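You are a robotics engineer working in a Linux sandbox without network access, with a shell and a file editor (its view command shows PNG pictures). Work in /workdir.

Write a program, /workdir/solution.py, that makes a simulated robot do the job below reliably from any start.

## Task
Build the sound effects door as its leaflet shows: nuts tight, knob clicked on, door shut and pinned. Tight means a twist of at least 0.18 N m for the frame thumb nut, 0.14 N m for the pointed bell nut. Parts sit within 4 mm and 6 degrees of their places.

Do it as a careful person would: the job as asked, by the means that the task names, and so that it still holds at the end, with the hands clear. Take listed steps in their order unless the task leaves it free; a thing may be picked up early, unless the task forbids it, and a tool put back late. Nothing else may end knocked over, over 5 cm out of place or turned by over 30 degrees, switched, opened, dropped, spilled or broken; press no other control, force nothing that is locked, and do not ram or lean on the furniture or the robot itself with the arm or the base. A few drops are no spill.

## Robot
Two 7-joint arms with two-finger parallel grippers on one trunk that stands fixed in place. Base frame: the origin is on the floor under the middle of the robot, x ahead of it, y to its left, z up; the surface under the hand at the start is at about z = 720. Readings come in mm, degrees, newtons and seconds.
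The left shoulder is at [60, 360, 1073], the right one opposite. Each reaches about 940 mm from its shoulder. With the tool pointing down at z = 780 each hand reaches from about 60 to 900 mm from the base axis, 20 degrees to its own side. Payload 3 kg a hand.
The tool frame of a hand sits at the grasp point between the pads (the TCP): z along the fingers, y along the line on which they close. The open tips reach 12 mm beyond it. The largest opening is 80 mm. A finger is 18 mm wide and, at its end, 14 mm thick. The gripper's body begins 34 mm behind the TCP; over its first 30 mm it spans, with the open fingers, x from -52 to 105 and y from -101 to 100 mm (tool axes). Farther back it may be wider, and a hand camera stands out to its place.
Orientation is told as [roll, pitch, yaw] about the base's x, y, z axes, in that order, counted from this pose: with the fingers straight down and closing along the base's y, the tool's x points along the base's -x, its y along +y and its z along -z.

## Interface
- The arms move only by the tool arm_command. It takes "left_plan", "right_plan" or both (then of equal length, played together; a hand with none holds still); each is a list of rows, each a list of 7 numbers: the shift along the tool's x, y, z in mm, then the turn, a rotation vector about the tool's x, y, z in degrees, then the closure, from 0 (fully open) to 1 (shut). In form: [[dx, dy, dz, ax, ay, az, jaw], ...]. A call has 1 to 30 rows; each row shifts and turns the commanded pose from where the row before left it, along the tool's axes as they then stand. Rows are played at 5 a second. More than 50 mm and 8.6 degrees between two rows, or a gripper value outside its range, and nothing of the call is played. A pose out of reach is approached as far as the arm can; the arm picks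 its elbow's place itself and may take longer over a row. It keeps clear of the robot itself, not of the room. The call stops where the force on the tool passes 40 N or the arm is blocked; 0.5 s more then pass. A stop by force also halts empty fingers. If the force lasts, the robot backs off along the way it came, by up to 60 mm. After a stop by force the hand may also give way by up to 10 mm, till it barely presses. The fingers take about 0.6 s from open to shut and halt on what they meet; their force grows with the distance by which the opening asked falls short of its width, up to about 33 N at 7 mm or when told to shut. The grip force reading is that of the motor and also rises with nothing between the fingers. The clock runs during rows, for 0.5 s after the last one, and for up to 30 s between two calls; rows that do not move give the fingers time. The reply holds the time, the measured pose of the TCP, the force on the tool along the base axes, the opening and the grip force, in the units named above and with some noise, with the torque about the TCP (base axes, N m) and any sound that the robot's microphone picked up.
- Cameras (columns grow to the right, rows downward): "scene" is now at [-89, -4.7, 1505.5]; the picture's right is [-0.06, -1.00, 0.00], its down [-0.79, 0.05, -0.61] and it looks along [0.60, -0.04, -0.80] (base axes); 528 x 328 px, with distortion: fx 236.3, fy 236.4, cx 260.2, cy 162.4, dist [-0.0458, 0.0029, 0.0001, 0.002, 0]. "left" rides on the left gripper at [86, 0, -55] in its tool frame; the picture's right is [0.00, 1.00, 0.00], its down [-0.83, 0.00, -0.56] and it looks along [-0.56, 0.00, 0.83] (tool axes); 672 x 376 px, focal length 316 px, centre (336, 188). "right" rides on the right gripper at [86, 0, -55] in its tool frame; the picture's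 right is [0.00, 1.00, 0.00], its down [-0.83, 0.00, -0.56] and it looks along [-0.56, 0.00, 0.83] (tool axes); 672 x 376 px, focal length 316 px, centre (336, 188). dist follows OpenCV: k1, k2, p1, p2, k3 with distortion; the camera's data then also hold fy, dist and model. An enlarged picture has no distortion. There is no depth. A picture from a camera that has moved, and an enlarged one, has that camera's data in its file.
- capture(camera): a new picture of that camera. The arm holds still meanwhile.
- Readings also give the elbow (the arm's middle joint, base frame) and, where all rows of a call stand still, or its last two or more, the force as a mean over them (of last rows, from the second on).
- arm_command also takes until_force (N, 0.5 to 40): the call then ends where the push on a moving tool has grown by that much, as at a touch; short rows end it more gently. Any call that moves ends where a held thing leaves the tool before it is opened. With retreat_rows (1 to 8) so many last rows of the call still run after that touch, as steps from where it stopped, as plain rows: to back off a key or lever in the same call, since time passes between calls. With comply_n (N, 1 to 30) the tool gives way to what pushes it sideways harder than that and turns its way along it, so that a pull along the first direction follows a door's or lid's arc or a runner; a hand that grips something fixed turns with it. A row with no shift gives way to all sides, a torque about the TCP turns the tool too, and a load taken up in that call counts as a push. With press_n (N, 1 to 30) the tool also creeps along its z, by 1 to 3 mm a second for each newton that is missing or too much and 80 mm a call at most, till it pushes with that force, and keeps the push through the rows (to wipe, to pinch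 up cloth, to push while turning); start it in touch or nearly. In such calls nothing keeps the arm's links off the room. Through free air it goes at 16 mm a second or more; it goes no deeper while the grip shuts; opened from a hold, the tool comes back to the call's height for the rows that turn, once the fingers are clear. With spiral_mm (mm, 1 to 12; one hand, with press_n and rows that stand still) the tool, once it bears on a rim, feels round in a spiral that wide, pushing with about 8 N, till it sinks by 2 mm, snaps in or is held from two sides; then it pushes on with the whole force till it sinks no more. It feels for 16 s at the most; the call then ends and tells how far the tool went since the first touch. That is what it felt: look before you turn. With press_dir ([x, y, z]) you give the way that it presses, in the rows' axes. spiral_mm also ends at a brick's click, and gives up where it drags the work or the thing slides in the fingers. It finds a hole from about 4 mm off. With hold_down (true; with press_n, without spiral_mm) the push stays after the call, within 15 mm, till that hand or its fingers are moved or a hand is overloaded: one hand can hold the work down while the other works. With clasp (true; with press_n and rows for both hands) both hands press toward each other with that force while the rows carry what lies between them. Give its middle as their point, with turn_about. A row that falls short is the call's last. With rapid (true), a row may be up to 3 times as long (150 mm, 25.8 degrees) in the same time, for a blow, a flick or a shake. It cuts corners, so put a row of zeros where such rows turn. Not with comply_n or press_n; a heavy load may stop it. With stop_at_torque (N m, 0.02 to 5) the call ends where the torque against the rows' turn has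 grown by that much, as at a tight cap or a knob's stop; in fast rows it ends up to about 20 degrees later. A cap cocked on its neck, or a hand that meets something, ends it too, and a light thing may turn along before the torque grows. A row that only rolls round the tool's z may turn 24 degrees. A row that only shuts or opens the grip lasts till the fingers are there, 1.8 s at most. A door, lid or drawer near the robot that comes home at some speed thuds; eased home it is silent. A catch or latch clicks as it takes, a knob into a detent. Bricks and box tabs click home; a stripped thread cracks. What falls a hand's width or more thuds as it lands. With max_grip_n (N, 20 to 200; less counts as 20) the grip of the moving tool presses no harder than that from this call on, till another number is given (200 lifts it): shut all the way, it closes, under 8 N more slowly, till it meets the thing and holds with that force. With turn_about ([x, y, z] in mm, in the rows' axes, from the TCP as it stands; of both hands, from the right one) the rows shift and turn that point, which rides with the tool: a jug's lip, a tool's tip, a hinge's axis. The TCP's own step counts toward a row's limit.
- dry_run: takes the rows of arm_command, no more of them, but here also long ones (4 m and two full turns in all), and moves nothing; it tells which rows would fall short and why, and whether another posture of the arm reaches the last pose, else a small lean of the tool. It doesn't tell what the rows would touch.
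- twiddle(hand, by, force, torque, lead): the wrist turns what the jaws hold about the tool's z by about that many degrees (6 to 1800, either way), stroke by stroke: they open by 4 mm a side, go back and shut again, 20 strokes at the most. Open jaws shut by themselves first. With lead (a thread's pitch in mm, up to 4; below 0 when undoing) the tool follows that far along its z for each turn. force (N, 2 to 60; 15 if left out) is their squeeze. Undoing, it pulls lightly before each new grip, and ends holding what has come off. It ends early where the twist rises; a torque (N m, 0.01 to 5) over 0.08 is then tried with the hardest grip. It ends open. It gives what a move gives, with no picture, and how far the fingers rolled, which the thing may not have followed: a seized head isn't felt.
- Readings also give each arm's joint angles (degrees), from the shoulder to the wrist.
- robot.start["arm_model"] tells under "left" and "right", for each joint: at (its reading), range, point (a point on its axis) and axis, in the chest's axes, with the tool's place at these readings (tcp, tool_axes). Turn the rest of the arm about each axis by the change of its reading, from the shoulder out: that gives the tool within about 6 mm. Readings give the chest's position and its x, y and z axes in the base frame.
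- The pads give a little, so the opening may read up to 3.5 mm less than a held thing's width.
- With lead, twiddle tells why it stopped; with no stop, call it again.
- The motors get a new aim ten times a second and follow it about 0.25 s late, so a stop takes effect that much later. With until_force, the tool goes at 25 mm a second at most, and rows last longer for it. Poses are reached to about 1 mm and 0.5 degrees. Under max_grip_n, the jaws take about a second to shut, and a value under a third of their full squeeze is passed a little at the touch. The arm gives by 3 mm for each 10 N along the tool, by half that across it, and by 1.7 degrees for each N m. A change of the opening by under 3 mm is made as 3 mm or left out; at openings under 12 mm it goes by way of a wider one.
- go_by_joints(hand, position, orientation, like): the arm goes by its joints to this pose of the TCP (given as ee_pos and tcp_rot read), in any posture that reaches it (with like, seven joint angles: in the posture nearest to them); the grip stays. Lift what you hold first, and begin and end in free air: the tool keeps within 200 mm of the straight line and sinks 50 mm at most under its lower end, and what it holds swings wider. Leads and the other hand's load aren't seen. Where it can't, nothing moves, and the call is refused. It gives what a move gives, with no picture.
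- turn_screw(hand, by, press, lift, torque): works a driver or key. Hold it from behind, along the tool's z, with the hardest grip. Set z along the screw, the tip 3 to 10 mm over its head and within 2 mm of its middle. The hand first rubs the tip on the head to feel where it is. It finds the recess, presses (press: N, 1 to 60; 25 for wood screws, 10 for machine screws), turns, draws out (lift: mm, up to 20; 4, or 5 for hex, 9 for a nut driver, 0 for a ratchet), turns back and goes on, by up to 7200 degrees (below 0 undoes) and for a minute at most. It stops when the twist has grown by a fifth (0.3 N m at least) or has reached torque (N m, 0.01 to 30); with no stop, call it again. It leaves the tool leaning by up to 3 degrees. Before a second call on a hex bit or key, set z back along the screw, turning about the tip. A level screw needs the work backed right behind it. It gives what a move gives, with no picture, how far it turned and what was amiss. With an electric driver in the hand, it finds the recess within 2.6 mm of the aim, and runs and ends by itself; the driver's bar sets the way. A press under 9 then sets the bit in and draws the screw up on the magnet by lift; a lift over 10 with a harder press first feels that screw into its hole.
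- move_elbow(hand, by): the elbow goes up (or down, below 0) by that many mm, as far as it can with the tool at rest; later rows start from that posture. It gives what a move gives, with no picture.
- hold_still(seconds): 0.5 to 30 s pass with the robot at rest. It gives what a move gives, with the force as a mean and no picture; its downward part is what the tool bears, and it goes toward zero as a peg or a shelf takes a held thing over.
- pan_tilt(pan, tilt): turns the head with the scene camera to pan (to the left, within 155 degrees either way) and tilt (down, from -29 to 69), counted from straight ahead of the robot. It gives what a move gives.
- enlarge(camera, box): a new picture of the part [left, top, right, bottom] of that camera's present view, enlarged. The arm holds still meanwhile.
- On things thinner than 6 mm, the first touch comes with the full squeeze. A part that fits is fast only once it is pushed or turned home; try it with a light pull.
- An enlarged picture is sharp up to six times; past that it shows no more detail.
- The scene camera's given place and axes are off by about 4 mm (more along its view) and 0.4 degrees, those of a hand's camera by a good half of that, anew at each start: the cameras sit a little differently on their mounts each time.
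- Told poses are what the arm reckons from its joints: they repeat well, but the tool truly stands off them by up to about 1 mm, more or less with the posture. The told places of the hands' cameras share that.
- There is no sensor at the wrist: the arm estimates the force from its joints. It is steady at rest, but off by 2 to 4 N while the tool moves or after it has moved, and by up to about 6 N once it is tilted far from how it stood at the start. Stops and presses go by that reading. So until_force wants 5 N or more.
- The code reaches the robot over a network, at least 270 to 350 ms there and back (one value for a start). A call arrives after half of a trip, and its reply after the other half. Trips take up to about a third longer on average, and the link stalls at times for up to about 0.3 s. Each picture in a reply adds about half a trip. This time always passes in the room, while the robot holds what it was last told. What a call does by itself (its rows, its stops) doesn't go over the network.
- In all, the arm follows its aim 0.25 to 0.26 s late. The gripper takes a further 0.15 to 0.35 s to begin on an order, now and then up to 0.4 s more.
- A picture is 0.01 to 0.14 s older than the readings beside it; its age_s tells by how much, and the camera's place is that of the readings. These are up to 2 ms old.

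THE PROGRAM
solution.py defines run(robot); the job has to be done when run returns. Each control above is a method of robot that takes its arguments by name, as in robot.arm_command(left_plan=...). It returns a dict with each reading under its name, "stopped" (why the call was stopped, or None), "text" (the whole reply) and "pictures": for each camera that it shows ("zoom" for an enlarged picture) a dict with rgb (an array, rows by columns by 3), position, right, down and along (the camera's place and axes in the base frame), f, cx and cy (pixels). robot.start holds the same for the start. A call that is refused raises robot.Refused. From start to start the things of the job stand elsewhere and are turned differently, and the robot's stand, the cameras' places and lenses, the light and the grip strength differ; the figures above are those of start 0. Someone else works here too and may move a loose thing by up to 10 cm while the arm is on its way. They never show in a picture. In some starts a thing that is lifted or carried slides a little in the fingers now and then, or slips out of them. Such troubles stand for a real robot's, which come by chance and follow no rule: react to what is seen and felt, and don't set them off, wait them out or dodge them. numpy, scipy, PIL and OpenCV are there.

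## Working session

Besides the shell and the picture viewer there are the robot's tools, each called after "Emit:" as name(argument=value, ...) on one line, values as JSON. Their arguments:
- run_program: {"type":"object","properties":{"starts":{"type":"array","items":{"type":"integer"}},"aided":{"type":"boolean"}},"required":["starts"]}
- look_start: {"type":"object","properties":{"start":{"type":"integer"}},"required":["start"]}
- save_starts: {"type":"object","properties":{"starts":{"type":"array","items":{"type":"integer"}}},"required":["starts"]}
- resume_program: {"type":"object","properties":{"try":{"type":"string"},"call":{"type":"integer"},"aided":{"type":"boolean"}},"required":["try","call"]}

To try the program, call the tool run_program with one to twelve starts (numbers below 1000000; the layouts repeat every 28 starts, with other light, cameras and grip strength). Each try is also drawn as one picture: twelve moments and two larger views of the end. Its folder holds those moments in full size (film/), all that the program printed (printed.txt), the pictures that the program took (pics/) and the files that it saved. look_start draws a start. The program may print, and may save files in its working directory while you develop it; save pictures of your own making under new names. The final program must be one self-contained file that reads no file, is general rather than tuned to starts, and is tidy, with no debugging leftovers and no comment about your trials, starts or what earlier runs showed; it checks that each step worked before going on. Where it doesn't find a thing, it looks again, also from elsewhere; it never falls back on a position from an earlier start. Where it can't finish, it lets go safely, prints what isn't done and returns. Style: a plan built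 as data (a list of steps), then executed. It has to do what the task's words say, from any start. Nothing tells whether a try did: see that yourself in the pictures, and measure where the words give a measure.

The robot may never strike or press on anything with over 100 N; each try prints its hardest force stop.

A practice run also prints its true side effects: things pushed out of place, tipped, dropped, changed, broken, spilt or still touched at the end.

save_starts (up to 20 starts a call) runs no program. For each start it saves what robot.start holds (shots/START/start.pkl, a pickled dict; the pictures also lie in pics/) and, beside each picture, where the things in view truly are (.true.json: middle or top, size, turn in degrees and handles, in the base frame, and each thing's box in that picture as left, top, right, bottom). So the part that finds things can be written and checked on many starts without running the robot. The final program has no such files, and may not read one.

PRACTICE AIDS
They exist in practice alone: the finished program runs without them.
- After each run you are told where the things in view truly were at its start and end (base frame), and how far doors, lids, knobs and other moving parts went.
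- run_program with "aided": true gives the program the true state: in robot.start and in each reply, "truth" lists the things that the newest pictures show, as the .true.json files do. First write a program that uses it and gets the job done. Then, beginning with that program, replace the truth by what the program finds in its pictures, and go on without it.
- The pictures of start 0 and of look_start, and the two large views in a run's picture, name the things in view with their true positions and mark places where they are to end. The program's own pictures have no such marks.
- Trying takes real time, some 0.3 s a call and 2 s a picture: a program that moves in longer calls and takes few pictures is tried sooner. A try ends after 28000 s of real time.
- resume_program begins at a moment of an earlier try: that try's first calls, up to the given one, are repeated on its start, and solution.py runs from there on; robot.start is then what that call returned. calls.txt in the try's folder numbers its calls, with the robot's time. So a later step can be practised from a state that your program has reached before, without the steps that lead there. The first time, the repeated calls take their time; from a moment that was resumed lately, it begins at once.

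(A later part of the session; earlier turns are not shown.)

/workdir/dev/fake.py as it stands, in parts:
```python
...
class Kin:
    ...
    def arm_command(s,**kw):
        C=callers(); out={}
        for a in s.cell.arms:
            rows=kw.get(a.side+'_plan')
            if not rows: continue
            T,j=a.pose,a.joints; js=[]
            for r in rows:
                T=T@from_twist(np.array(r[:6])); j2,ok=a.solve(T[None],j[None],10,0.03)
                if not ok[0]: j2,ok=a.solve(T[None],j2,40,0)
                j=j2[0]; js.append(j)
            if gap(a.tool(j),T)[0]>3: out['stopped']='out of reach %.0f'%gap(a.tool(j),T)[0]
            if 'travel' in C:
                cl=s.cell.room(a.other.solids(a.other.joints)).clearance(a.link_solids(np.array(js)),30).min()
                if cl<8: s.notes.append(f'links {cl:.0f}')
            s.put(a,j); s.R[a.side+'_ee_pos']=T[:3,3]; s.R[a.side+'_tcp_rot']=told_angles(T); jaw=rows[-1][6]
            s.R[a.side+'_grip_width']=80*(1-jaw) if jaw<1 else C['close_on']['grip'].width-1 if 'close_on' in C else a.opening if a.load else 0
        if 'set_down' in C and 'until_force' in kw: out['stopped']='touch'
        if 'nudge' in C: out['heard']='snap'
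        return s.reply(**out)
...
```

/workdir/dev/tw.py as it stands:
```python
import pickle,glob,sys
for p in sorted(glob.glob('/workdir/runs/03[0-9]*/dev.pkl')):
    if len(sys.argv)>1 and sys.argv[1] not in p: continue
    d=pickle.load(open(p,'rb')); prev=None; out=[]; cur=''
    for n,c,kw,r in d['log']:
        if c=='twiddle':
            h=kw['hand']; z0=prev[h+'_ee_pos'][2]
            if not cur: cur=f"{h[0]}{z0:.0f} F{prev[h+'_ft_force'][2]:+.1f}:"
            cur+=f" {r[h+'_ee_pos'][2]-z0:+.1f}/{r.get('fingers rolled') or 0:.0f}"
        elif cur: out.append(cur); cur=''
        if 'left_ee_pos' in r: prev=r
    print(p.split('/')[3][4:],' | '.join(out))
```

```bash
cd /workdir && grep -n "touch" dev/fake.py | cut -c1-260; sed -i "s/'until_force' in kw/kw.get('until_force',99)<12/; s/kw.get('until_force')==5/kw.get('until_force')==5/" dev/fake.py; cat dev/fake.py | head -50 | cut -c1-220
```

```text
31:        if 'set_down' in C and 'until_force' in kw: out['stopped']='touch'
# python3 dev/fake.py 0 1 2 : kinematic dry run with perfect sight
exec(open('/workdir/dev/lib.py').read())
import inspect as _insp, os
def callers(): 
    f=sys._getframe(); out={}
    while f: out.setdefault(f.f_code.co_name,f.f_locals); f=f.f_back
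    return out
class Kin:
    class Refused(Exception): pass
    def __init__(s,n):
        s.start=start(n); s.n=0; s.clock=0; s.R={k:v for k,v in s.start.items() if k not in('pictures','truth')}; s.notes=[]
    def put(s,a,j):
        T=a.tool(j); s.R[a.side+'_ee_pos']=T[:3,3]; s.R[a.side+'_tcp_rot']=told_angles(T); s.R[a.side+'_joint angles']=a.to_reading(j)
    def reply(s,**k): s.n+=1; return {**s.R,'stopped':None,**k}
    def arm_command(s,**kw):
        C=callers(); out={}
        for a in s.cell.arms:
            rows=kw.get(a.side+'_plan')
            if not rows: continue
            T,j=a.pose,a.joints; js=[]
            for r in rows:
                T=T@from_twist(np.array(r[:6])); j2,ok=a.solve(T[None],j[None],10,0.03)
                if not ok[0]: j2,ok=a.solve(T[None],j2,40,0)
                j=j2[0]; js.append(j)
            if gap(a.tool(j),T)[0]>3: out['stopped']='out of reach %.0f'%gap(a.tool(j),T)[0]
            if 'travel' in C:
                cl=s.cell.room(a.other.solids(a.other.joints)).clearance(a.link_solids(np.array(js)),30).min()
                if cl<8: s.notes.append(f'links {cl:.0f}')
            s.put(a,j); s.R[a.side+'_ee_pos']=T[:3,3]; s.R[a.side+'_tcp_rot']=told_angles(T); jaw=rows[-1][6]
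            s.R[a.side+'_grip_width']=80*(1-jaw) if jaw<1 else C['close_on']['grip'].width-1 if 'close_on' in C else a.opening if a.load else 0
        if 'set_down' in C and kw.get('until_force',99)<12: out['stopped']='touch'
        if 'nudge' in C: out['heard']='snap'
        return s.reply(**out)
    def go_by_joints(s,hand,like,**k):
        a=[a for a in s.cell.arms if a.side==hand][0]; s.put(a,a.from_reading(like)); return s.reply()
    def twiddle(s,hand,**k):
        s.R[hand+'_grip_width']=34; return s.reply(stopped='torque asked for')
Arm.capture=lambda a:None
Cell.enlarge=lambda *a:[]
Cell.measure=lambda *a,**k:[]
Cell.overview=lambda c,*a:c.park()
def follow_moves(*a): pass
def inspect(c,st,p): c[st.part].pose=st.seat(c)
STORED={}
for d in sorted(glob.glob('/workdir/runs/*/dev.pkl')):
    if int(d.split('/')[-2][:3])>=25: STORED[int(d.split('start')[1].split('/')[0])%28]=d
def find_kit(c):
    c.robot.cell=c; globals()['TRIES']=2; n=c.robot.layout; hull=True
    for name,T in true_poses(shot_things(n)).items(): c[name].pose=T
    if c['pin'].pose is None: c['pin'].pose=on_table(800,330,0)@LAID_OUT['pin']
```

```bash
cd /workdir && (OMP_NUM_THREADS=1 timeout 570 python3 dev/fake.py 1 22 11 > /tmp/a.txt 2>&1 & OMP_NUM_THREADS=1 timeout 570 python3 -m cProfile -o /tmp/p.prof dev/fake.py 12 > /tmp/b.txt 2>&1; wait); cut -c1-400 /tmp/a.txt /tmp/b.txt; python3 -c "
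import pstats; pstats.Stats('/tmp/p.prof').sort_stats('cumtime').print_stats(22)" | tail -26 | cut -c1-150
```

```text
1 MO ajar 105 | MOVE knob l45 4.0 | MOVE secon l14 0.9 | MOVE dome l25 1.2 | hinge l90@151>r120@-19>l45@153 2.7 | latch r90@45>l45@153 1.5 | pin r65>l20@45 2.9 239s
22 MOVE pin r90 1.0 | MOVE dome l35 1.5 | MOVE bell  l14 0.5 71s
11 MOVE secon l0 0.3 | hinge l90@-17>r105@150>l70@76 2.7 52s
12 hinge l105@-18>r105@150>l70@76 2.8 | latch l90@-17>r45@153 1.4 377s

   ncalls  tottime  percall  cumtime  percall filename:lineno(function)
    438/1    0.017    0.000  381.068  381.068 {built-in method builtins.exec}
        1    0.000    0.000  381.068  381.068 dev/fake.py:1(<module>)
        1    0.000    0.000  380.184  380.184 dev/fake.py:75(dry)
        1    0.000    0.000  380.182  380.182 /workdir/src/95_run.py:80(run)
       36    0.000    0.000  374.434   10.401 /workdir/src/95_run.py:46(persist)
       25    0.001    0.000  330.387   13.215 /workdir/src/85_actions.py:6(bring_within_reach)
      564    0.901    0.002  311.974    0.553 /workdir/src/75_choice.py:28(stands)
     1364    0.531    0.000  295.383    0.217 /workdir/src/60_arm.py:223(rate)
       16    0.000    0.000  282.236   17.640 /workdir/src/80_skills.py:94(move_to_better_spot)
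       16    0.013    0.001  282.235   17.640 /workdir/src/75_choice.py:216(way_to_better_spot)
      511    0.050    0.000  279.458    0.547 /workdir/src/75_choice.py:49(picks)
    19635  129.757    0.007  193.202    0.010 /workdir/src/50_kinematics.py:187(clearance)
     6202   45.691    0.007  148.017    0.024 /workdir/src/50_kinematics.py:130(solve)
     1169    0.541    0.000  126.369    0.108 /workdir/src/60_arm.py:252(swept_clearance)
     1366    0.083    0.000  108.666    0.080 /workdir/src/50_kinematics.py:160(postures)
   808568   11.624    0.000   50.230    0.000 /workdir/src/20_shapes.py:122(distance_to)
       25    0.001    0.000   48.145    1.926 /workdir/src/75_choice.py:151(way_to_fit)
      505    0.053    0.000   45.305    0.090 /workdir/src/75_choice.py:125(best_way)
       10    0.000    0.000   44.047    4.405 /workdir/src/85_actions.py:84(fit_part)
      115    0.033    0.000   43.767    0.381 /workdir/src/55_grips.py:122(partners)
  4672695   41.869    0.000   41.869    0.000 {method 'reduce' of 'numpy.ufunc' objects}
   131849   29.463    0.000   38.564    0.000 /workdir/src/50_kinematics.py:112(frames)
```

Emit:
run_program(starts=[123,121,117,57,68,70,73,74,76,78,79,80], aided=true)

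```text
start 123: the program ran to its end; ended at 1657 s after 519 calls; force stops 0; side effects: none; picture: runs/034_start123/film.png
truly, at the start (base frame, mm): door plinth middle [642.0, 215.0, 740.0], turned -132.0 degrees; hinge post middle [707.0, 373.0, 741.0], turned -139.0 degrees; latch post middle [428.0, 102.0, 745.0], turned -130.0 degrees; small door middle [571.0, -54.0, 806.0], turned -124.0 degrees; lintel middle [489.0, 152.0, 746.0], turned -47.0 degrees; bell dome middle [865.0, 378.0, 729.0], turned -170.0 degrees; locking pin middle [705.0, 529.0, 727.0], turned -134.0 degrees; china door knob middle [705.0, 465.0, 733.0], turned -170.0 degrees; frame thumb nut middle [502.0, 345.0, 727.0], turned -174.0 degrees; frame thumb nut middle [736.0, 144.0, 727.0], turned -3.0 degrees; pointed bell nut middle [614.0, 341.0, 731.0], turned -80.0 degrees; slotted door rest middle [581.0, -59.0, 732.0], turned -124.0 degrees
truly, at the end (base frame, mm): door plinth middle [642.0, 215.0, 740.0], turned -132.0 degrees; hinge post middle [696.0, 261.0, 842.0], turned -132.0 degrees; latch post middle [601.0, 163.0, 841.0], turned -133.0 degrees; small door middle [638.0, 216.0, 842.0], turned -133.0 degrees; lintel middle [654.0, 205.0, 951.0], turned 48.0 degrees; bell dome middle [655.0, 205.0, 957.0], turned 148.0 degrees; locking pin middle [588.0, 175.0, 859.0], turned 41.0 degrees; china door knob middle [611.0, 203.0, 821.0], turned -133.0 degrees; frame thumb nut middle [700.0, 256.0, 950.0], turned -143.0 degrees; frame thumb nut middle [606.0, 153.0, 950.0], turned 148.0 degrees; pointed bell nut middle [654.0, 205.0, 978.0], turned -38.0 degrees
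[519] The door is built, shut and pinned.

start 121: the program ran to its end; ended at 1615 s after 556 calls; force stops 0; side effects: none; picture: runs/034_start121/film.png
truly, at the start (base frame, mm): door plinth middle [615.0, 107.0, 740.0], turned -132.0 degrees; hinge post middle [739.0, 264.0, 741.0], turned -148.0 degrees; latch post middle [437.0, -67.0, 745.0], turned -147.0 degrees; small door middle [593.0, -198.0, 806.0], turned -129.0 degrees; lintel middle [505.0, -18.0, 746.0], turned -40.0 degrees; bell dome middle [711.0, -22.0, 729.0], turned 85.0 degrees; locking pin middle [820.0, 118.0, 727.0], turned -42.0 degrees; china door knob middle [578.0, 259.0, 733.0], turned -62.0 degrees; frame thumb nut middle [506.0, 173.0, 727.0], turned -78.0 degrees; frame thumb nut middle [531.0, 221.0, 727.0], turned 167.0 degrees; pointed bell nut middle [473.0, -213.0, 731.0], turned 133.0 degrees; slotted door rest middle [602.0, -204.0, 732.0], turned -129.0 degrees; pin block middle [788.0, 46.0, 735.0], turned -135.0 degrees
truly, at the end (base frame, mm): door plinth middle [615.0, 107.0, 740.0], turned -132.0 degrees; hinge post middle [668.0, 153.0, 842.0], turned -132.0 degrees; latch post middle [575.0, 55.0, 842.0], turned -132.0 degrees; small door middle [611.0, 108.0, 842.0], turned -132.0 degrees; lintel middle [626.0, 98.0, 951.0], turned 49.0 degrees; bell dome middle [626.0, 97.0, 957.0], turned -16.0 degrees; locking pin middle [561.0, 66.0, 859.0], turned 70.0 degrees; china door knob middle [584.0, 95.0, 821.0], turned -132.0 degrees; frame thumb nut middle [673.0, 149.0, 950.0], turned 9.0 degrees; frame thumb nut middle [580.0, 44.0, 950.0], turned -128.0 degrees; pointed bell nut middle [473.0, -213.0, 731.0], turned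 133.0 degrees
[526] Trouble with the step 'tighten the bell nut': no hand reaches the bell nut.
[536] Trouble with the step 'tighten the bell nut': no hand reaches the bell nut.
[546] Trouble with the step 'tighten the bell nut': no hand reaches the bell nut.
[556] Trouble with the step 'tighten the bell nut': no hand reaches the bell nut.
[556] Stopping: the step 'tighten the bell nut' is given up.
[556] Not done: tighten the bell nut.

start 117: the program ran to its end; ended at 1732 s after 531 calls; force stops 0; side effects: none; picture: runs/034_start117/film.png
truly, at the start (base frame, mm): door plinth middle [621.0, 153.0, 740.0], turned -142.0 degrees; hinge post middle [731.0, 311.0, 741.0], turned -134.0 degrees; latch post middle [371.0, 22.0, 745.0], turned -127.0 degrees; small door middle [582.0, -65.0, 806.0], turned -136.0 degrees; lintel middle [460.0, 59.0, 746.0], turned 137.0 degrees; bell dome middle [818.0, 335.0, 729.0], turned 37.0 degrees; locking pin middle [739.0, 82.0, 727.0], turned 109.0 degrees; china door knob middle [389.0, 197.0, 733.0], turned 59.0 degrees; frame thumb nut middle [612.0, 309.0, 727.0], turned -79.0 degrees; frame thumb nut middle [500.0, 267.0, 727.0], turned -30.0 degrees; pointed bell nut middle [661.0, 44.0, 731.0], turned 126.0 degrees; slotted door rest middle [590.0, -72.0, 732.0], turned -136.0 degrees; door leaflet middle [866.0, -79.0, 853.0], turned -123.0 degrees
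truly, at the end (base frame, mm): door plinth middle [622.0, 153.0, 740.0], turned -142.0 degrees; hinge post middle [682.0, 189.0, 842.0], turned -142.0 degrees; latch post middle [574.0, 109.0, 841.0], turned -142.0 degrees; small door middle [618.0, 155.0, 842.0], turned -143.0 degrees; lintel middle [631.0, 141.0, 951.0], turned -141.0 degrees; bell dome middle [631.0, 140.0, 957.0], turned -14.0 degrees; locking pin middle [562.0, 123.0, 859.0], turned -123.0 degrees; china door knob middle [589.0, 146.0, 821.0], turned 37.0 degrees; frame thumb nut middle [577.0, 97.0, 950.0], turned 11.0 degrees; frame thumb nut middle [686.0, 183.0, 950.0], turned 18.0 degrees; pointed bell nut middle [631.0, 141.0, 978.0], turned 41.0 degrees
[531] The door is built, shut and pinned.

start 57: the program ran to its end; ended at 1357 s after 551 calls; force stops 0; side effects: none; picture: runs/034_start57/film.png
truly, at the start (base frame, mm): door plinth middle [669.0, 280.0, 740.0], turned 48.0 degrees; hinge post middle [745.0, 464.0, 741.0], turned -131.0 degrees; latch post middle [462.0, 130.0, 745.0], turned -138.0 degrees; small door middle [569.0, 9.0, 806.0], turned -134.0 degrees; lintel middle [527.0, 159.0, 746.0], turned -45.0 degrees; bell dome middle [885.0, 297.0, 729.0], turned 46.0 degrees; locking pin middle [523.0, 273.0, 727.0], turned -70.0 degrees; china door knob middle [941.0, 389.0, 733.0], turned -36.0 degrees; frame thumb nut middle [579.0, 335.0, 727.0], turned -129.0 degrees; frame thumb nut middle [723.0, 181.0, 727.0], turned -19.0 degrees; pointed bell nut middle [356.0, 104.0, 731.0], turned -42.0 degrees; slotted door rest middle [578.0, 3.0, 732.0], turned -134.0 degrees
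truly, at the end (base frame, mm): door plinth middle [681.0, 290.0, 740.0], turned 50.0 degrees; hinge post middle [628.0, 242.0, 842.0], turned 50.0 degrees; latch post middle [719.0, 343.0, 842.0], turned 50.0 degrees; small door middle [772.0, 156.0, 748.0], turned -134.0 degrees; lintel middle [527.0, 159.0, 746.0], turned -45.0 degrees; bell dome middle [740.0, 124.0, 729.0], turned -161.0 degrees; china door knob middle [664.0, -125.0, 733.0], turned -6.0 degrees; frame thumb nut middle [579.0, 335.0, 727.0], turned -129.0 degrees; frame thumb nut middle [689.0, 75.0, 727.0], turned -20.0 degrees; pointed bell nut middle [356.0, 104.0, 731.0], turned -42.0 degrees
truly, parts that move: brown master mailer left inner wall turns from 90 (shut) to 0 (open) degrees: 0 at the start, 0 to 0 on the way, 0 at the end; brown master mailer left wall top turns from 90 (shut) to 0 (open) degrees: 0 at the start, 0 to 0 on the way, 0 at the end; brown master mailer left outer wall turns from 90 (shut) to 0 (open) degrees: -0 at the start, -0 to -0 on the way, -0 at the end
[521] Trouble with the step 'hang the door': no hand reaches the door.
[531] Trouble with the step 'hang the door': no hand reaches the door.
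[541] Trouble with the step 'hang the door': no hand reaches the door.
[551] Trouble with the step 'hang the door': no hand reaches the door.
[551] Stopping: the step 'hang the door' is given up.
[551] Not done: hang the door; click the knob on; shut the door; pin the door; lay the lintel on the posts; tighten a thumb nut on the hinge post; tig

start 68: the program ran to its end; ended at 1547 s after 565 calls; force stops 0; side effects: none; picture: runs/034_start68/film.png
truly, at the start (base frame, mm): door plinth middle [738.0, 28.0, 740.0], turned -137.0 degrees; hinge post middle [890.0, 200.0, 741.0], turned -118.0 degrees; latch post middle [506.0, -54.0, 745.0], turned -131.0 degrees; small door middle [689.0, -209.0, 806.0], turned -142.0 degrees; lintel middle [590.0, -46.0, 746.0], turned -41.0 degrees; bell dome middle [841.0, -65.0, 729.0], turned 134.0 degrees; locking pin middle [590.0, 88.0, 727.0], turned 17.0 degrees; china door knob middle [627.0, 155.0, 733.0], turned -9.0 degrees; frame thumb nut middle [747.0, 273.0, 727.0], turned -174.0 degrees; frame thumb nut middle [536.0, -169.0, 727.0], turned -57.0 degrees; pointed bell nut middle [658.0, 113.0, 731.0], turned 29.0 degrees; slotted door rest middle [697.0, -216.0, 732.0], turned -142.0 degrees
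truly, at the end (base frame, mm): 
[535] Trouble with the step 'tighten a thumb nut on the latch post': no hand reaches the second nut.
[545] Trouble with the step 'tighten a thumb nut on the latch post': no hand reaches the second nut.
[555] Trouble with the step 'tighten a thumb nut on the latch post': no hand reaches the second nut.
[565] Trouble with the step 'tighten a thumb nut on the latch post': no hand reaches the second nut.
[565] Stopping: the step 'tighten a thumb nut on the latch post' is given up.
[565] Not done: tighten a thumb nut on the latch post; put the dome on; tighten the bell nut.

start 70: the program ran to its end; ended at 1943 s after 601 calls; force stops 0; side effects: none; picture: runs/034_start70/film.png
truly, at the start (base frame, mm): door plinth middle [622.0, 147.0, 740.0], turned -117.0 degrees; hinge post middle [694.0, 306.0, 741.0], turned -135.0 degrees; latch post middle [426.0, 23.0, 745.0], turned -132.0 degrees; small door middle [578.0, -117.0, 806.0], turned -147.0 degrees; lintel middle [471.0, 56.0, 746.0], turned -46.0 degrees; bell dome middle [862.0, 195.0, 729.0], turned 117.0 degrees; locking pin middle [700.0, 19.0, 727.0], turned 31.0 degrees; china door knob middle [502.0, 242.0, 733.0], turned -60.0 degrees; frame thumb nut middle [560.0, 290.0, 727.0], turned 173.0 degrees; frame thumb nut middle [827.0, 323.0, 727.0], turned -144.0 degrees; pointed bell nut middle [484.0, -114.0, 731.0], turned -103.0 degrees; slotted door rest middle [585.0, -125.0, 732.0], turned -147.0 degrees; pin block middle [788.0, 117.0, 735.0], turned -135.0 degrees
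truly, at the end (base frame, mm): door plinth middle [622.0, 147.0, 740.0], turned -117.0 degrees; hinge post middle [661.0, 205.0, 842.0], turned -117.0 degrees; latch post middle [597.0, 87.0, 842.0], turned -117.0 degrees; small door middle [618.0, 147.0, 842.0], turned -117.0 degrees; lintel middle [636.0, 140.0, 951.0], turned 64.0 degrees; bell dome middle [636.0, 141.0, 957.0], turned 32.0 degrees; locking pin middle [581.0, 95.0, 859.0], turned 16.0 degrees; china door knob middle [595.0, 127.0, 821.0], turned -117.0 degrees; frame thumb nut middle [667.0, 202.0, 950.0], turned -111.0 degrees; frame thumb nut middle [605.0, 78.0, 950.0], turned 122.0 degrees; pointed bell nut middle [636.0, 140.0, 978.0], turned -71.0 degrees
[179] Trouble with the step 'stand the hinge post in its socket': the hinge post does not go in.
[601] The door is built, shut and pinned.

start 73: the program ran to its end; ended at 1994 s after 613 calls; force stops 0; side effects: none; picture: runs/034_start73/film.png
truly, at the start (base frame, mm): door plinth middle [641.0, 94.0, 740.0], turned -131.0 degrees; hinge post middle [713.0, 267.0, 741.0], turned -145.0 degrees; latch post middle [422.0, -37.0, 745.0], turned -133.0 degrees; small door middle [543.0, -165.0, 806.0], turned -128.0 degrees; lintel middle [438.0, 41.0, 746.0], turned 138.0 degrees; bell dome middle [854.0, 141.0, 729.0], turned -7.0 degrees; locking pin middle [686.0, -117.0, 727.0], turned 162.0 degrees; china door knob middle [588.0, 247.0, 733.0], turned 135.0 degrees; frame thumb nut middle [530.0, 179.0, 727.0], turned -153.0 degrees; frame thumb nut middle [807.0, 292.0, 727.0], turned 174.0 degrees; pointed bell nut middle [714.0, -49.0, 731.0], turned -126.0 degrees; slotted door rest middle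 [553.0, -171.0, 732.0], turned -128.0 degrees; door leaflet middle [907.0, -119.0, 853.0], turned -129.0 degrees; pin block middle [788.0, 46.0, 735.0], turned -135.0 degrees
truly, at the end (base frame, mm): door plinth middle [641.0, 94.0, 740.0], turned -131.0 degrees; hinge post middle [693.0, 141.0, 842.0], turned -131.0 degrees; latch post middle [602.0, 42.0, 842.0], turned -131.0 degrees; small door middle [637.0, 95.0, 842.0], turned -131.0 degrees; lintel middle [654.0, 84.0, 951.0], turned -131.0 degrees; bell dome middle [654.0, 83.0, 957.0], turned -109.0 degrees; china door knob middle [610.0, 81.0, 821.0], turned 49.0 degrees; frame thumb nut middle [698.0, 136.0, 950.0], turned -93.0 degrees; frame thumb nut middle [607.0, 31.0, 950.0], turned -167.0 degrees; pointed bell nut middle [654.0, 84.0, 978.0], turned -110.0 degrees
[182] Trouble with the step 'stand the latch post in its socket': the left arm was stopped: stopped in row 7 (left hand): the held thing left the tool
[613] The door is built, shut and pinned.

start 74: the program ran to its end; ended at 1931 s after 620 calls; force stops 0; side effects: none; picture: runs/034_start74/film.png
truly, at the start (base frame, mm): door plinth middle [625.0, 143.0, 740.0], turned -123.0 degrees; hinge post middle [757.0, 246.0, 741.0], turned -139.0 degrees; latch post middle [429.0, -2.0, 745.0], turned -135.0 degrees; small door middle [559.0, -107.0, 806.0], turned -144.0 degrees; lintel middle [470.0, 54.0, 746.0], turned -49.0 degrees; bell dome middle [865.0, 364.0, 729.0], turned -57.0 degrees; locking pin middle [452.0, 160.0, 727.0], turned -20.0 degrees; china door knob middle [726.0, 362.0, 733.0], turned 86.0 degrees; frame thumb nut middle [453.0, 231.0, 727.0], turned -61.0 degrees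; frame thumb nut middle [667.0, -55.0, 727.0], turned 117.0 degrees; pointed bell nut middle [617.0, 392.0, 731.0], turned -125.0 degrees; slotted door rest middle [567.0, -114.0, 732.0], turned -144.0 degrees; door leaflet middle [821.0, -152.0, 853.0], turned -135.0 degrees; pin block middle [788.0, 117.0, 735.0], turned -135.0 degrees
truly, at the end (base frame, mm): door plinth middle [625.0, 142.0, 740.0], turned -123.0 degrees; hinge post middle [671.0, 195.0, 842.0], turned -123.0 degrees; latch post middle [593.0, 85.0, 842.0], turned -123.0 degrees; small door middle [621.0, 143.0, 842.0], turned -124.0 degrees; lintel middle [638.0, 133.0, 951.0], turned 57.0 degrees; bell dome middle [638.0, 133.0, 957.0], turned -78.0 degrees; locking pin middle [578.0, 95.0, 859.0], turned 51.0 degrees; china door knob middle [596.0, 125.0, 821.0], turned 56.0 degrees; frame thumb nut middle [677.0, 192.0, 950.0], turned 10.0 degrees; frame thumb nut middle [600.0, 75.0, 951.0], turned -154.0 degrees; pointed bell nut middle [638.0, 133.0, 978.0], turned -132.0 degrees
[412] Trouble with the step 'put the dome on': the left arm was stopped: stopped in row 4 (left hand): the held thing left the tool; the commanded pos
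[487] Trouble with the step 'tighten the bell nut': the left arm was stopped: stopped in row 6 (left hand): the held thing left the tool; the commande
[566] Trouble with the step 'tighten the bell nut': the left hand has not got the bell nut.
[620] The door is built, shut and pinned.

start 76: the program ran to its end; ended at 2864 s after 1009 calls; force stops 0; side effects: none; picture: runs/034_start76/film.png
truly, at the start (base frame, mm): door plinth middle [633.0, -2.0, 740.0], turned -132.0 degrees; hinge post middle [779.0, 99.0, 741.0], turned -125.0 degrees; latch post middle [457.0, -150.0, 745.0], turned -134.0 degrees; small door middle [610.0, -263.0, 806.0], turned -149.0 degrees; lintel middle [520.0, -123.0, 746.0], turned -46.0 degrees; bell dome middle [824.0, 244.0, 729.0], turned 8.0 degrees; locking pin middle [534.0, 163.0, 727.0], turned -77.0 degrees; china door knob middle [641.0, 201.0, 733.0], turned -90.0 degrees; frame thumb nut middle [327.0, -40.0, 727.0], turned 93.0 degrees; frame thumb nut middle [544.0, 97.0, 727.0], turned 169.0 degrees; pointed bell nut middle [417.0, 10.0, 731.0], turned 51.0 degrees; slotted door rest middle [616.0, -272.0, 732.0], turned -149.0 degrees; pin block middle [788.0, -25.0, 735.0], turned -135.0 degrees
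truly, at the end (base frame, mm): door plinth middle [636.0, -8.0, 740.0], turned -131.0 degrees; hinge post middle [689.0, 38.0, 842.0], turned -132.0 degrees; latch post middle [596.0, -60.0, 841.0], turned -131.0 degrees; small door middle [633.0, -7.0, 842.0], turned -132.0 degrees; lintel middle [646.0, -18.0, 951.0], turned -131.0 degrees; bell dome middle [646.0, -19.0, 957.0], turned 62.0 degrees; locking pin middle [583.0, -49.0, 859.0], turned 15.0 degrees; china door knob middle [606.0, -21.0, 821.0], turned -131.0 degrees; frame thumb nut middle [694.0, 34.0, 950.0], turned -178.0 degrees; frame thumb nut middle [602.0, -71.0, 950.0], turned 8.0 degrees; pointed bell nut middle [646.0, -18.0, 978.0], turned 62.0 degrees
truly, parts that move: brown master mailer left inner wall turns from 90 (shut) to 0 (open) degrees: 0 at the start, 0 to 0 on the way, 0 at the end; brown master mailer left front ear turns from 90 (shut) to 0 (open) degrees: -0 at the start, -0 to -0 on the way, -0 at the end; brown master mailer left outer wall turns from 90 (shut) to 0 (open) degrees: -0 at the start, -0 to -0 on the way, -0 at the end
[873] Trouble with the step 'put the dome on': the dome is not where it should be.
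[879] Trouble with the step 'put the dome on': the right arm was stopped: stopped in row 4 (right hand): the force on the tool changed by as much as w
[899] Trouble with the step 'put the dome on': the dome is not where it should be.
[920] Trouble with the step 'put the dome on': the dome is not where it should be.
[926] Trouble with the step 'put the dome on': the right arm was stopped: stopped in row 4 (right hand): the force on the tool changed by as much as w
[1009] The door is built, shut and pinned.

start 78: the program ran to its end; ended at 4326 s after 752 calls; force stops 0; side effects: none; picture: runs/034_start78/film.png
truly, at the start (base frame, mm): door plinth middle [633.0, 104.0, 740.0], turned -128.0 degrees; hinge post middle [750.0, 261.0, 741.0], turned -151.0 degrees; latch post middle [420.0, -27.0, 745.0], turned -133.0 degrees; small door middle [575.0, -186.0, 806.0], turned -134.0 degrees; lintel middle [506.0, -11.0, 746.0], turned -36.0 degrees; bell dome middle [899.0, 161.0, 729.0], turned -172.0 degrees; locking pin middle [753.0, -18.0, 727.0], turned 117.0 degrees; china door knob middle [438.0, 126.0, 733.0], turned -113.0 degrees; frame thumb nut middle [572.0, 214.0, 727.0], turned 130.0 degrees; frame thumb nut middle [386.0, -74.0, 727.0], turned -32.0 degrees; pointed bell nut middle [700.0, -82.0, 731.0], turned 59.0 degrees; slotted door rest middle [584.0, -192.0, 732.0], turned -134.0 degrees; pin block middle [788.0, 46.0, 735.0], turned -135.0 degrees
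truly, at the end (base frame, mm): door plinth middle [642.0, 86.0, 740.0], turned -115.0 degrees; hinge post middle [680.0, 145.0, 842.0], turned -115.0 degrees; latch post middle [619.0, 25.0, 842.0], turned -116.0 degrees; small door middle [638.0, 86.0, 841.0], turned -116.0 degrees; lintel middle [655.0, 79.0, 952.0], turned 65.0 degrees; bell dome middle [615.0, 300.0, 729.0], turned 3.0 degrees; locking pin middle [602.0, 32.0, 858.0], turned 5.0 degrees; china door knob middle [616.0, 65.0, 820.0], turned -116.0 degrees; frame thumb nut middle [572.0, 214.0, 727.0], turned 130.0 degrees; frame thumb nut middle [686.0, 141.0, 951.0], turned 172.0 degrees; pointed bell nut middle [540.0, -125.0, 731.0], turned 59.0 degrees
[637] Trouble with the step 'tighten a thumb nut on the hinge post': the first nut does not get tight.
[675] Trouble with the step 'tighten a thumb nut on the hinge post': the first nut does not get tight.
[713] Trouble with the step 'tighten a thumb nut on the hinge post': the first nut does not get tight.
[751] Trouble with the step 'tighten a thumb nut on the hinge post': the first nut does not get tight.
[751] Stopping: the step 'tighten a thumb nut on the hinge post' is given up.
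[752] Not done: tighten a thumb nut on the hinge post; tighten a thumb nut on the latch post; put the dome on; tighten the bell nut.

start 79: the program ran to its end; ended at 1898 s after 617 calls; force stops 0; side effects: none; picture: runs/034_start79/film.png
truly, at the start (base frame, mm): door plinth middle [634.0, 101.0, 740.0], turned -128.0 degrees; hinge post middle [784.0, 169.0, 741.0], turned -137.0 degrees; latch post middle [383.0, -42.0, 745.0], turned -118.0 degrees; small door middle [580.0, -136.0, 806.0], turned -143.0 degrees; lintel middle [487.0, -14.0, 746.0], turned -44.0 degrees; bell dome middle [892.0, 169.0, 729.0], turned 52.0 degrees; locking pin middle [670.0, -83.0, 727.0], turned -133.0 degrees; china door knob middle [606.0, 237.0, 733.0], turned -128.0 degrees; frame thumb nut middle [496.0, 173.0, 727.0], turned -136.0 degrees; frame thumb nut middle [445.0, 153.0, 727.0], turned -148.0 degrees; pointed bell nut middle [742.0, 28.0, 731.0], turned -104.0 degrees; slotted door rest middle [588.0, -144.0, 732.0], turned -143.0 degrees; door leaflet middle [830.0, -173.0, 853.0], turned -143.0 degrees; pin block middle [788.0, 46.0, 735.0], turned -135.0 degrees
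truly, at the end (base frame, mm): door plinth middle [634.0, 101.0, 740.0], turned -128.0 degrees; hinge post middle [685.0, 150.0, 842.0], turned -128.0 degrees; latch post middle [597.0, 46.0, 841.0], turned -129.0 degrees; small door middle [630.0, 102.0, 842.0], turned -129.0 degrees; lintel middle [646.0, 91.0, 951.0], turned 52.0 degrees; bell dome middle [646.0, 91.0, 957.0], turned -59.0 degrees; locking pin middle [583.0, 57.0, 859.0], turned 49.0 degrees; china door knob middle [604.0, 86.0, 821.0], turned -129.0 degrees; frame thumb nut middle [603.0, 36.0, 950.0], turned -70.0 degrees; frame thumb nut middle [690.0, 145.0, 950.0], turned -113.0 degrees; pointed bell nut middle [646.0, 91.0, 978.0], turned -176.0 degrees
[75] Trouble with the step 'put the dome on': the left arm was stopped: stopped in row 7 (left hand): the held thing left the tool; the commanded pose
[121] Trouble with the step 'put the dome on': the left arm was stopped: stopped in row 25 (left hand): the held thing left the tool; the commanded po
[617] The door is built, shut and pinned.

start 80: the program ran to its end; ended at 5241 s after 901 calls; force stops 0; side effects: none; picture: runs/034_start80/film.png
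truly, at the start (base frame, mm): door plinth middle [591.0, 208.0, 740.0], turned -136.0 degrees; hinge post middle [668.0, 383.0, 741.0], turned -134.0 degrees; latch post middle [409.0, 53.0, 745.0], turned -136.0 degrees; small door middle [523.0, -80.0, 806.0], turned -149.0 degrees; lintel middle [436.0, 104.0, 746.0], turned -46.0 degrees; bell dome middle [616.0, 55.0, 729.0], turned -17.0 degrees; locking pin middle [816.0, 207.0, 727.0], turned -108.0 degrees; china door knob middle [885.0, 212.0, 733.0], turned 146.0 degrees; frame thumb nut middle [717.0, 418.0, 727.0], turned 42.0 degrees; frame thumb nut middle [735.0, 208.0, 727.0], turned 155.0 degrees; pointed bell nut middle [481.0, 310.0, 731.0], turned -50.0 degrees; slotted door rest middle [530.0, -89.0, 732.0], turned -149.0 degrees; door leaflet middle [823.0, -73.0, 853.0], turned -140.0 degrees; pin block middle [753.0, 152.0, 735.0], turned -135.0 degrees
truly, at the end (base frame, mm): door plinth middle [590.0, 207.0, 740.0], turned -136.0 degrees; hinge post middle [647.0, 250.0, 842.0], turned -136.0 degrees; latch post middle [547.0, 158.0, 842.0], turned -136.0 degrees; small door middle [587.0, 209.0, 842.0], turned -136.0 degrees; lintel middle [603.0, 196.0, 951.0], turned 44.0 degrees; bell dome middle [589.0, -24.0, 729.0], turned -18.0 degrees; locking pin middle [535.0, 171.0, 860.0], turned 66.0 degrees; china door knob middle [559.0, 197.0, 821.0], turned -136.0 degrees; frame thumb nut middle [651.0, 245.0, 950.0], turned 36.0 degrees; frame thumb nut middle [552.0, 147.0, 951.0], turned 113.0 degrees; pointed bell nut middle [481.0, 310.0, 731.0], turned -50.0 degrees
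[782] Trouble with the step 'tighten a thumb nut on the latch post': the second nut does not get tight.
[821] Trouble with the step 'tighten a thumb nut on the latch post': the second nut does not get tight.
[860] Trouble with the step 'tighten a thumb nut on the latch post': the second nut does not get tight.
[899] Trouble with the step 'tighten a thumb nut on the latch post': the second nut does not get tight.
[899] Stopping: the step 'tighten a thumb nut on the latch post' is given up.
[901] Not done: tighten a thumb nut on the latch post; put the dome on; tighten the bell nut.
```

```bash
cd /workdir && cp -r src src_bak_h; python3 dev/tw.py 034 | cut -c1-700; grep -m3 -B22 "does not get tight" runs/034_start80/log.txt | grep -v "scene" | cut -c1-200 | head -40
```

```text
start117 l966 F+0.3: -1.5/540 | l964 F+0.3: -1.3/540 | l963 F+0.7: -0.9/540 | l961 F+0.5: -1.1/540 | l960 F+1.0: -0.1/12 | l966 F+0.1: -1.7/540 | l965 F-0.4: -2.0/540 | l964 F+0.3: -0.8/540 | l962 F-0.8: -0.6/540 | l959 F-0.3: +0.0/17 | l989 F+0.2: -1.6/540 | l987 F+0.1: -1.5/540 | l986 F+0.7: -1.8/540 | l984 F-0.4: -1.9/540 | l984 F+0.2: +0.3/241
start121 l965 F+0.1: -1.6/540 | l963 F+0.8: -1.8/540 | l962 F-0.2: -0.8/540 | l961 F+0.6: -0.7/540 | l958 F+0.5: +0.4/53 | l966 F-1.1: -1.6/540 | l964 F-0.7: -1.7/540 | l962 F+0.4: -1.2/540 | l960 F+1.6: -1.2/540 | l959 F-0.1: +0.0/22
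start123 l966 F+0.5: -0.8/540 | l964 F+0.3: -1.4/540 | l963 F+0.5: -2.2/540 | l962 F+0.4: -0.9/506 | l966 F+0.4: -1.6/540 | l964 F+0.7: -1.0/540 | l963 F+0.6: -0.2/540 | l961 F+1.8: -1.1/540 | l960 F+2.3: +0.1/2 | l989 F+0.0: -2.5/540 | l987 F+1.7: -1.4/540 | l985 F+1.8: -1.6/540 | l983 F+1.9: -1.3/540 | l984 F+1.7: -0.1/204
start57 
start68 l962 F+0.9: +0.1/540 | l965 F-1.5: +0.3/540 | l963 F+0.5: +0.6/540 | l961 F+0.7: +0.3/507
start70 l966 F-1.0: -1.8/540 | l964 F-0.6: -1.5/540 | l963 F-0.9: -2.0/540 | l961 F-0.8: -0.5/540 | l960 F+0.4: +0.1/12 | l966 F-0.4: -2.3/540 | l965 F-1.1: -1.2/540 | l963 F-1.9: -1.7/540 | l963 F-1.1: -1.6/500 | l988 F-1.9: -1.7/540 | l988 F-0.7: -2.4/540 | l986 F-0.9: -2.7/540 | l985 F-2.1: -2.3/540 | l984 F-1.4: -1.0/450 | l982 F-0.9: -0.1/114
start73 l967 F-1.5: -1.4/540 | l964 F+0.2: -1.2/540 | l963 F-0.7: -1.6/540 | l962 F-2.5: -1.5/540 | l960 F-0.9: -0.2/21 | r966 F+1.3: -1.1/540 | r965 F-0.1: -1.6/540 | r963 F+0.7: -1.5/540 | r962 F+0.8: -1.2/502 | r989 F-1.4: -0.6/540 | r988 F-0.1: -1.8/540 | r986 F+2.0: -1.6/540 | r984 F-0.6: -1.4/540 | r983 F+0.4: -0.1/124
start74 l966 F-0.1: -1.0/540 | l964 F-2.3: -1.2/540 | l963 F-0.8: -1.1/540 | l961 F+0.5: -0.7/507 | r965 F+0.8: -1.2/540 | r964 F-0.3: -0.6/540 | r962 F+0.5: -1.1/540 | r961 F-1.0: -1.2/503 | l989 F+0.7: -0.9/540 | l987 F-0.9: -1.8/540 | l986 F-1.1: -1.2/540 | l984 F+1.0: -0.8/540 | l983 F+0.6: +0.3/540 | l983 F+0.2: +0.2/264
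start76 l963 F+2.0: -1.8/540 | l964 F-0.7: -0.7/540 | l962 F+2.9: -1.5/540 | l961 F+0.7: -0.6/540 | l959 F+1.6: +0.2/11 | r967 F+1.1: -1.4/540 | r964 F+1.2: -0.9/540 | r964 F+2.5: -1.8/540 | r962 F+0.9: -2.0/540 | r961 F+1.3: -0.8/2 | l988 F+0.6: -1.1/540 | l987 F-0.6: -1.9/540 | l986 F+1.7: -1.8/540 | l985 F-0.1: -0.7/540 | l983 F+1.7: -0.1/540 | l983 F-0.2: +0.4/380 | l983 F+0.7: +0.1/385
start78 l961 F-1.7: +0.2/540 | l959 F-1.0: +0.6/540 | l959 F+1.6: +1.3/540 | l959 F-0.2: -0.1/540 | l959 F+0.9: +1.6/540 | l959 F+0.1: +1.0/540 | l959 F+1.0: +0.7/540 | l958 F+0.3: +1.3/540 | l958 F-0.4: +0.9/540 | l960 F+0.5: +1.7/540 | l956 F-1.2: -0.5/540 | l960 F-0.4: +1.0/540 | l960 F+0.1: +0.3/540 | l960 F-1.8: +0.1/540 | l960 F-0.8: +0.7/540 | l960 F-0.3: -0.6/540 | l960 F+0.6: +1.4/540 | l960 F+0.0: +1.1/540 | l959 F+1.0: +1.5/540 | l959 F+0.6: +1.3/540 | l958 F+0.2: +0.4/540 | l959 F-0.6: +0.4/540 | l959 F-0.9: +1.3/540 | l960 F-1.3: +1.2/540 | l960 F-1.0: +0.1/540 | l960 F+0.2: +0.9/540 | l960 F+0.3: +0.8/540 | l960 F-0.6: +0.5/540 | l959 F-0.5: +0.9/540 | l960 F-1.7: +1.3/540 | l9
start79 l965 F+0.4: -0.5/540 | l964 F+0.7: -1.6/540 | l962 F+1.0: -1.8/540 | l960 F+0.4: -1.5/540 | l959 F+0.3: +0.0/12 | l966 F+0.2: -1.8/540 | l964 F-0.5: -1.9/540 | l962 F+0.3: -1.5/540 | l961 F+1.5: -1.2/540 | l960 F+0.5: +0.0/2 | l988 F+1.3: -0.9/540 | l986 F+0.9: -1.3/540 | l984 F+0.5: -0.1/540 | l984 F+1.4: -1.3/540 | l982 F+0.3: +0.1/445
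start80 l966 F+1.6: -2.1/540 | l965 F+1.5: -0.9/540 | l963 F+2.3: -1.2/540 | l962 F+2.0: -1.0/540 | l960 F+2.0: -0.1/63 | l960 F+1.2: +0.2/12 | r961 F+2.5: +0.8/540 | r960 F+2.1: +1.7/540 | r959 F+2.0: +1.3/540 | r959 F+2.1: +1.2/540 | r959 F+0.5: +0.2/540 | r960 F+1.8: +0.9/540 | r959 F+0.5: +0.9/540 | r959 F+1.3: +0.6/540 | r959 F+1.4: +2.2/540 | r959 F+1.8: +0.3/540 | l958 F+0.8: +0.3/540 | l960 F+0.4: -0.1/540 | l960 F+1.6: -0.3/540 | l959 F+1.9: +1.8/540 | l960 F+0.6: +0.8/540 | l959 F+0.4: +0.1/540 | l960 F+0.7: +0.8/540 | l959 F+0.7: +0.2/540 | l960 F+1.0: +1.4/540 | l959 F+1.0: +1.3/540 | l956 F+2.3: -0.1/540 | l960 F+0.7: +1.6/540 | l960 F+0.6: +1.4/540 | l960 F+1.7: +1.3/540 | l960
  [564] m64 s1 plinth 0.91 
  [569] m65 l2 first nut 0.97 [1.2 0.6 -0.4 -0.5 -0.4 0.5] | latch post 0.00 | knob 0.00 [0.9 0.3 -1.1 -0.6 0.5 -0.2] | pin 0.00 [-0.6 0.1 -1.2 -0.6 -0.6 0.5] 
  [571] twiddle left F=[2.2, -0.5, 1.3] z=960.7 w=38.8 stopped=the twist at the wrist rose to the torque asked for fingers rolled: 12.0 strokes: 2
  [577] m66 l2 first nut 1.00 [0.9 0.2 1.0 -0.2 -0.0 -0.7] | door 1.00 [1.0 -1.7 0.6 -0.1 -0.0 -1.0] | knob 0.00 [-0.7 0.8 2.1 1.0 -0.1 0.0] 
  seat error [-0.0 -0.0 0.4 -0.1 -0.0 0.0] [650.0, 244.0, 1006.0] yaw 56.0 tilt 1 [652.0, 245.0, 950.0] yaw 36.0 tilt 0
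== fit second nut call 577 t=1611 cpu=340 mem=282
  fetch second nut r0 0.7
  [582] m67 r2 second nut 0.81 [-4.7 1.9 0.0 0.0 -0.0 0.9] 
  [588] m68 r2 second nut* 0.64 [0.6 -0.0 0.8 0.1 -1.5 -0.0] 
  [596] m69 r4 second nut* 0.78 [-2.6 0.0 2.3 0.0 1.3 0.0] 
  [602] m70 r4 second nut* 0.82 | hinge post 0.00 | first nut 0.00 [0.2 1.0 -0.9 -0.4 -0.4 0.5] 
  height 1.8
  [608] twiddle right F=[-2.0, -0.4, 2.0] z=961.9 w=38.2 stopped= fingers rolled: 540.0 strokes: 5
  [610] twiddle right F=[1.1, 1.2, 0.7] z=961.5 w=38.2 stopped= fingers rolled: 540.0 strokes: 5
  [612] twiddle right F=[0.1, -0.1, 2.4] z=959.9 w=38.4 stopped= fingers rolled: 540.0 strokes: 5
  [614] twiddle right F=[0.4, -0.5, 1.3] z=959.8 w=38.4 stopped= fingers rolled: 540.0 strokes: 5
  [616] twiddle right F=[0.0, 0.4, 1.8] z=959.4 w=38.4 stopped= fingers rolled: 540.0 strokes: 5
  [618] twiddle right F=[1.3, 0.1, 0.5] z=960.7 w=38.4 stopped= fingers rolled: 540.0 strokes: 5
  [620] twiddle right F=[0.2, 0.6, 1.0] z=960.1 w=38.4 stopped= fingers rolled: 540.0 strokes: 5
  [622] twiddle right F=[0.3, 1.7, 1.6] z=959.8 w=38.4 stopped= fingers rolled: 540.0 strokes: 5
  [624] twiddle right F=[0.2, 0.0, 1.8] z=960.8 w=38.4 stopped= fingers rolled: 540.0 strokes: 5
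  [626] twiddle right F=[-0.2, 0.1, 1.3] z=959.6 w=38.4 stopped= fingers rolled: 540.0 strokes: 5
[628] Trouble with the step 'tighten a thumb nut on the latch post': the second nut does not get tight.
== recover 628 call 628 t=2114 cpu=361 mem=282
  [640] m71 s1 plinth 0.91 
  [643] m72 l2 second nut 0.91 [-1.5 -1.0 -1.6 0.4 0.2 0.1] 
  [646] twiddle left F=[2.4, 0.0, 0.7] z=958.6 w=38.4 stopped= fingers rolled: 540.0 strokes: 4
  [648] twiddle left F=[0.5, -1.3, 1.7] z=959.4 w=38.4 stopped= fingers rolled: 540.0 strokes: 4
  [650] twiddle left F=[1.6, 0.0, 2.8] z=959.3 w=38.4 stopped= fingers rolled: 540.0 strokes: 4
  [652] twiddle left F=[0.9, -0.5, 0.9] z=961.1 w=38.2 stopped= fingers rolled: 540.0 strokes: 4
  [654] twiddle left F=[1.1, 0.1, 1.3] z=960.4 w=38.2 stopped= fingers rolled: 540.0 strokes: 4
  [656] twiddle left F=[0.3, -0.6, 0.8] z=959.5 w=38.4 stopped= fingers rolled: 540.0 strokes: 4
  [658] twiddle left F=[1.8, -0.6, 1.2] z=960.3 w=38.2 stopped= fingers rolled: 540.0 strokes: 4
  [660] twiddle left F=[1.5, -1.1, 1.5] z=959.3 w=38.2 stopped= fingers rolled: 540.0 strokes: 4
  [662] twiddle left F=[2.0, -0.9, 1.0] z=961.7 w=38.2 stopped= fingers rolled: 540.0 strokes: 4
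  [664] twiddle left F=[0.5, -0.6, 2.3] z=960.4 w=38.2 stopped= fingers rolled: 540.0 strokes: 4
[666] Trouble with the step 'tighten a thumb nut on the latch post': the second nut does not get tight.
== recover 666 call 666 t=2545 cpu=364 mem=288
  [677] m73 s1 plinth 0.90 
  [682] m74 l2 second nut 0.94 [-1.3 -0.7 -1.3 0.3 0.2 0.2] 
```

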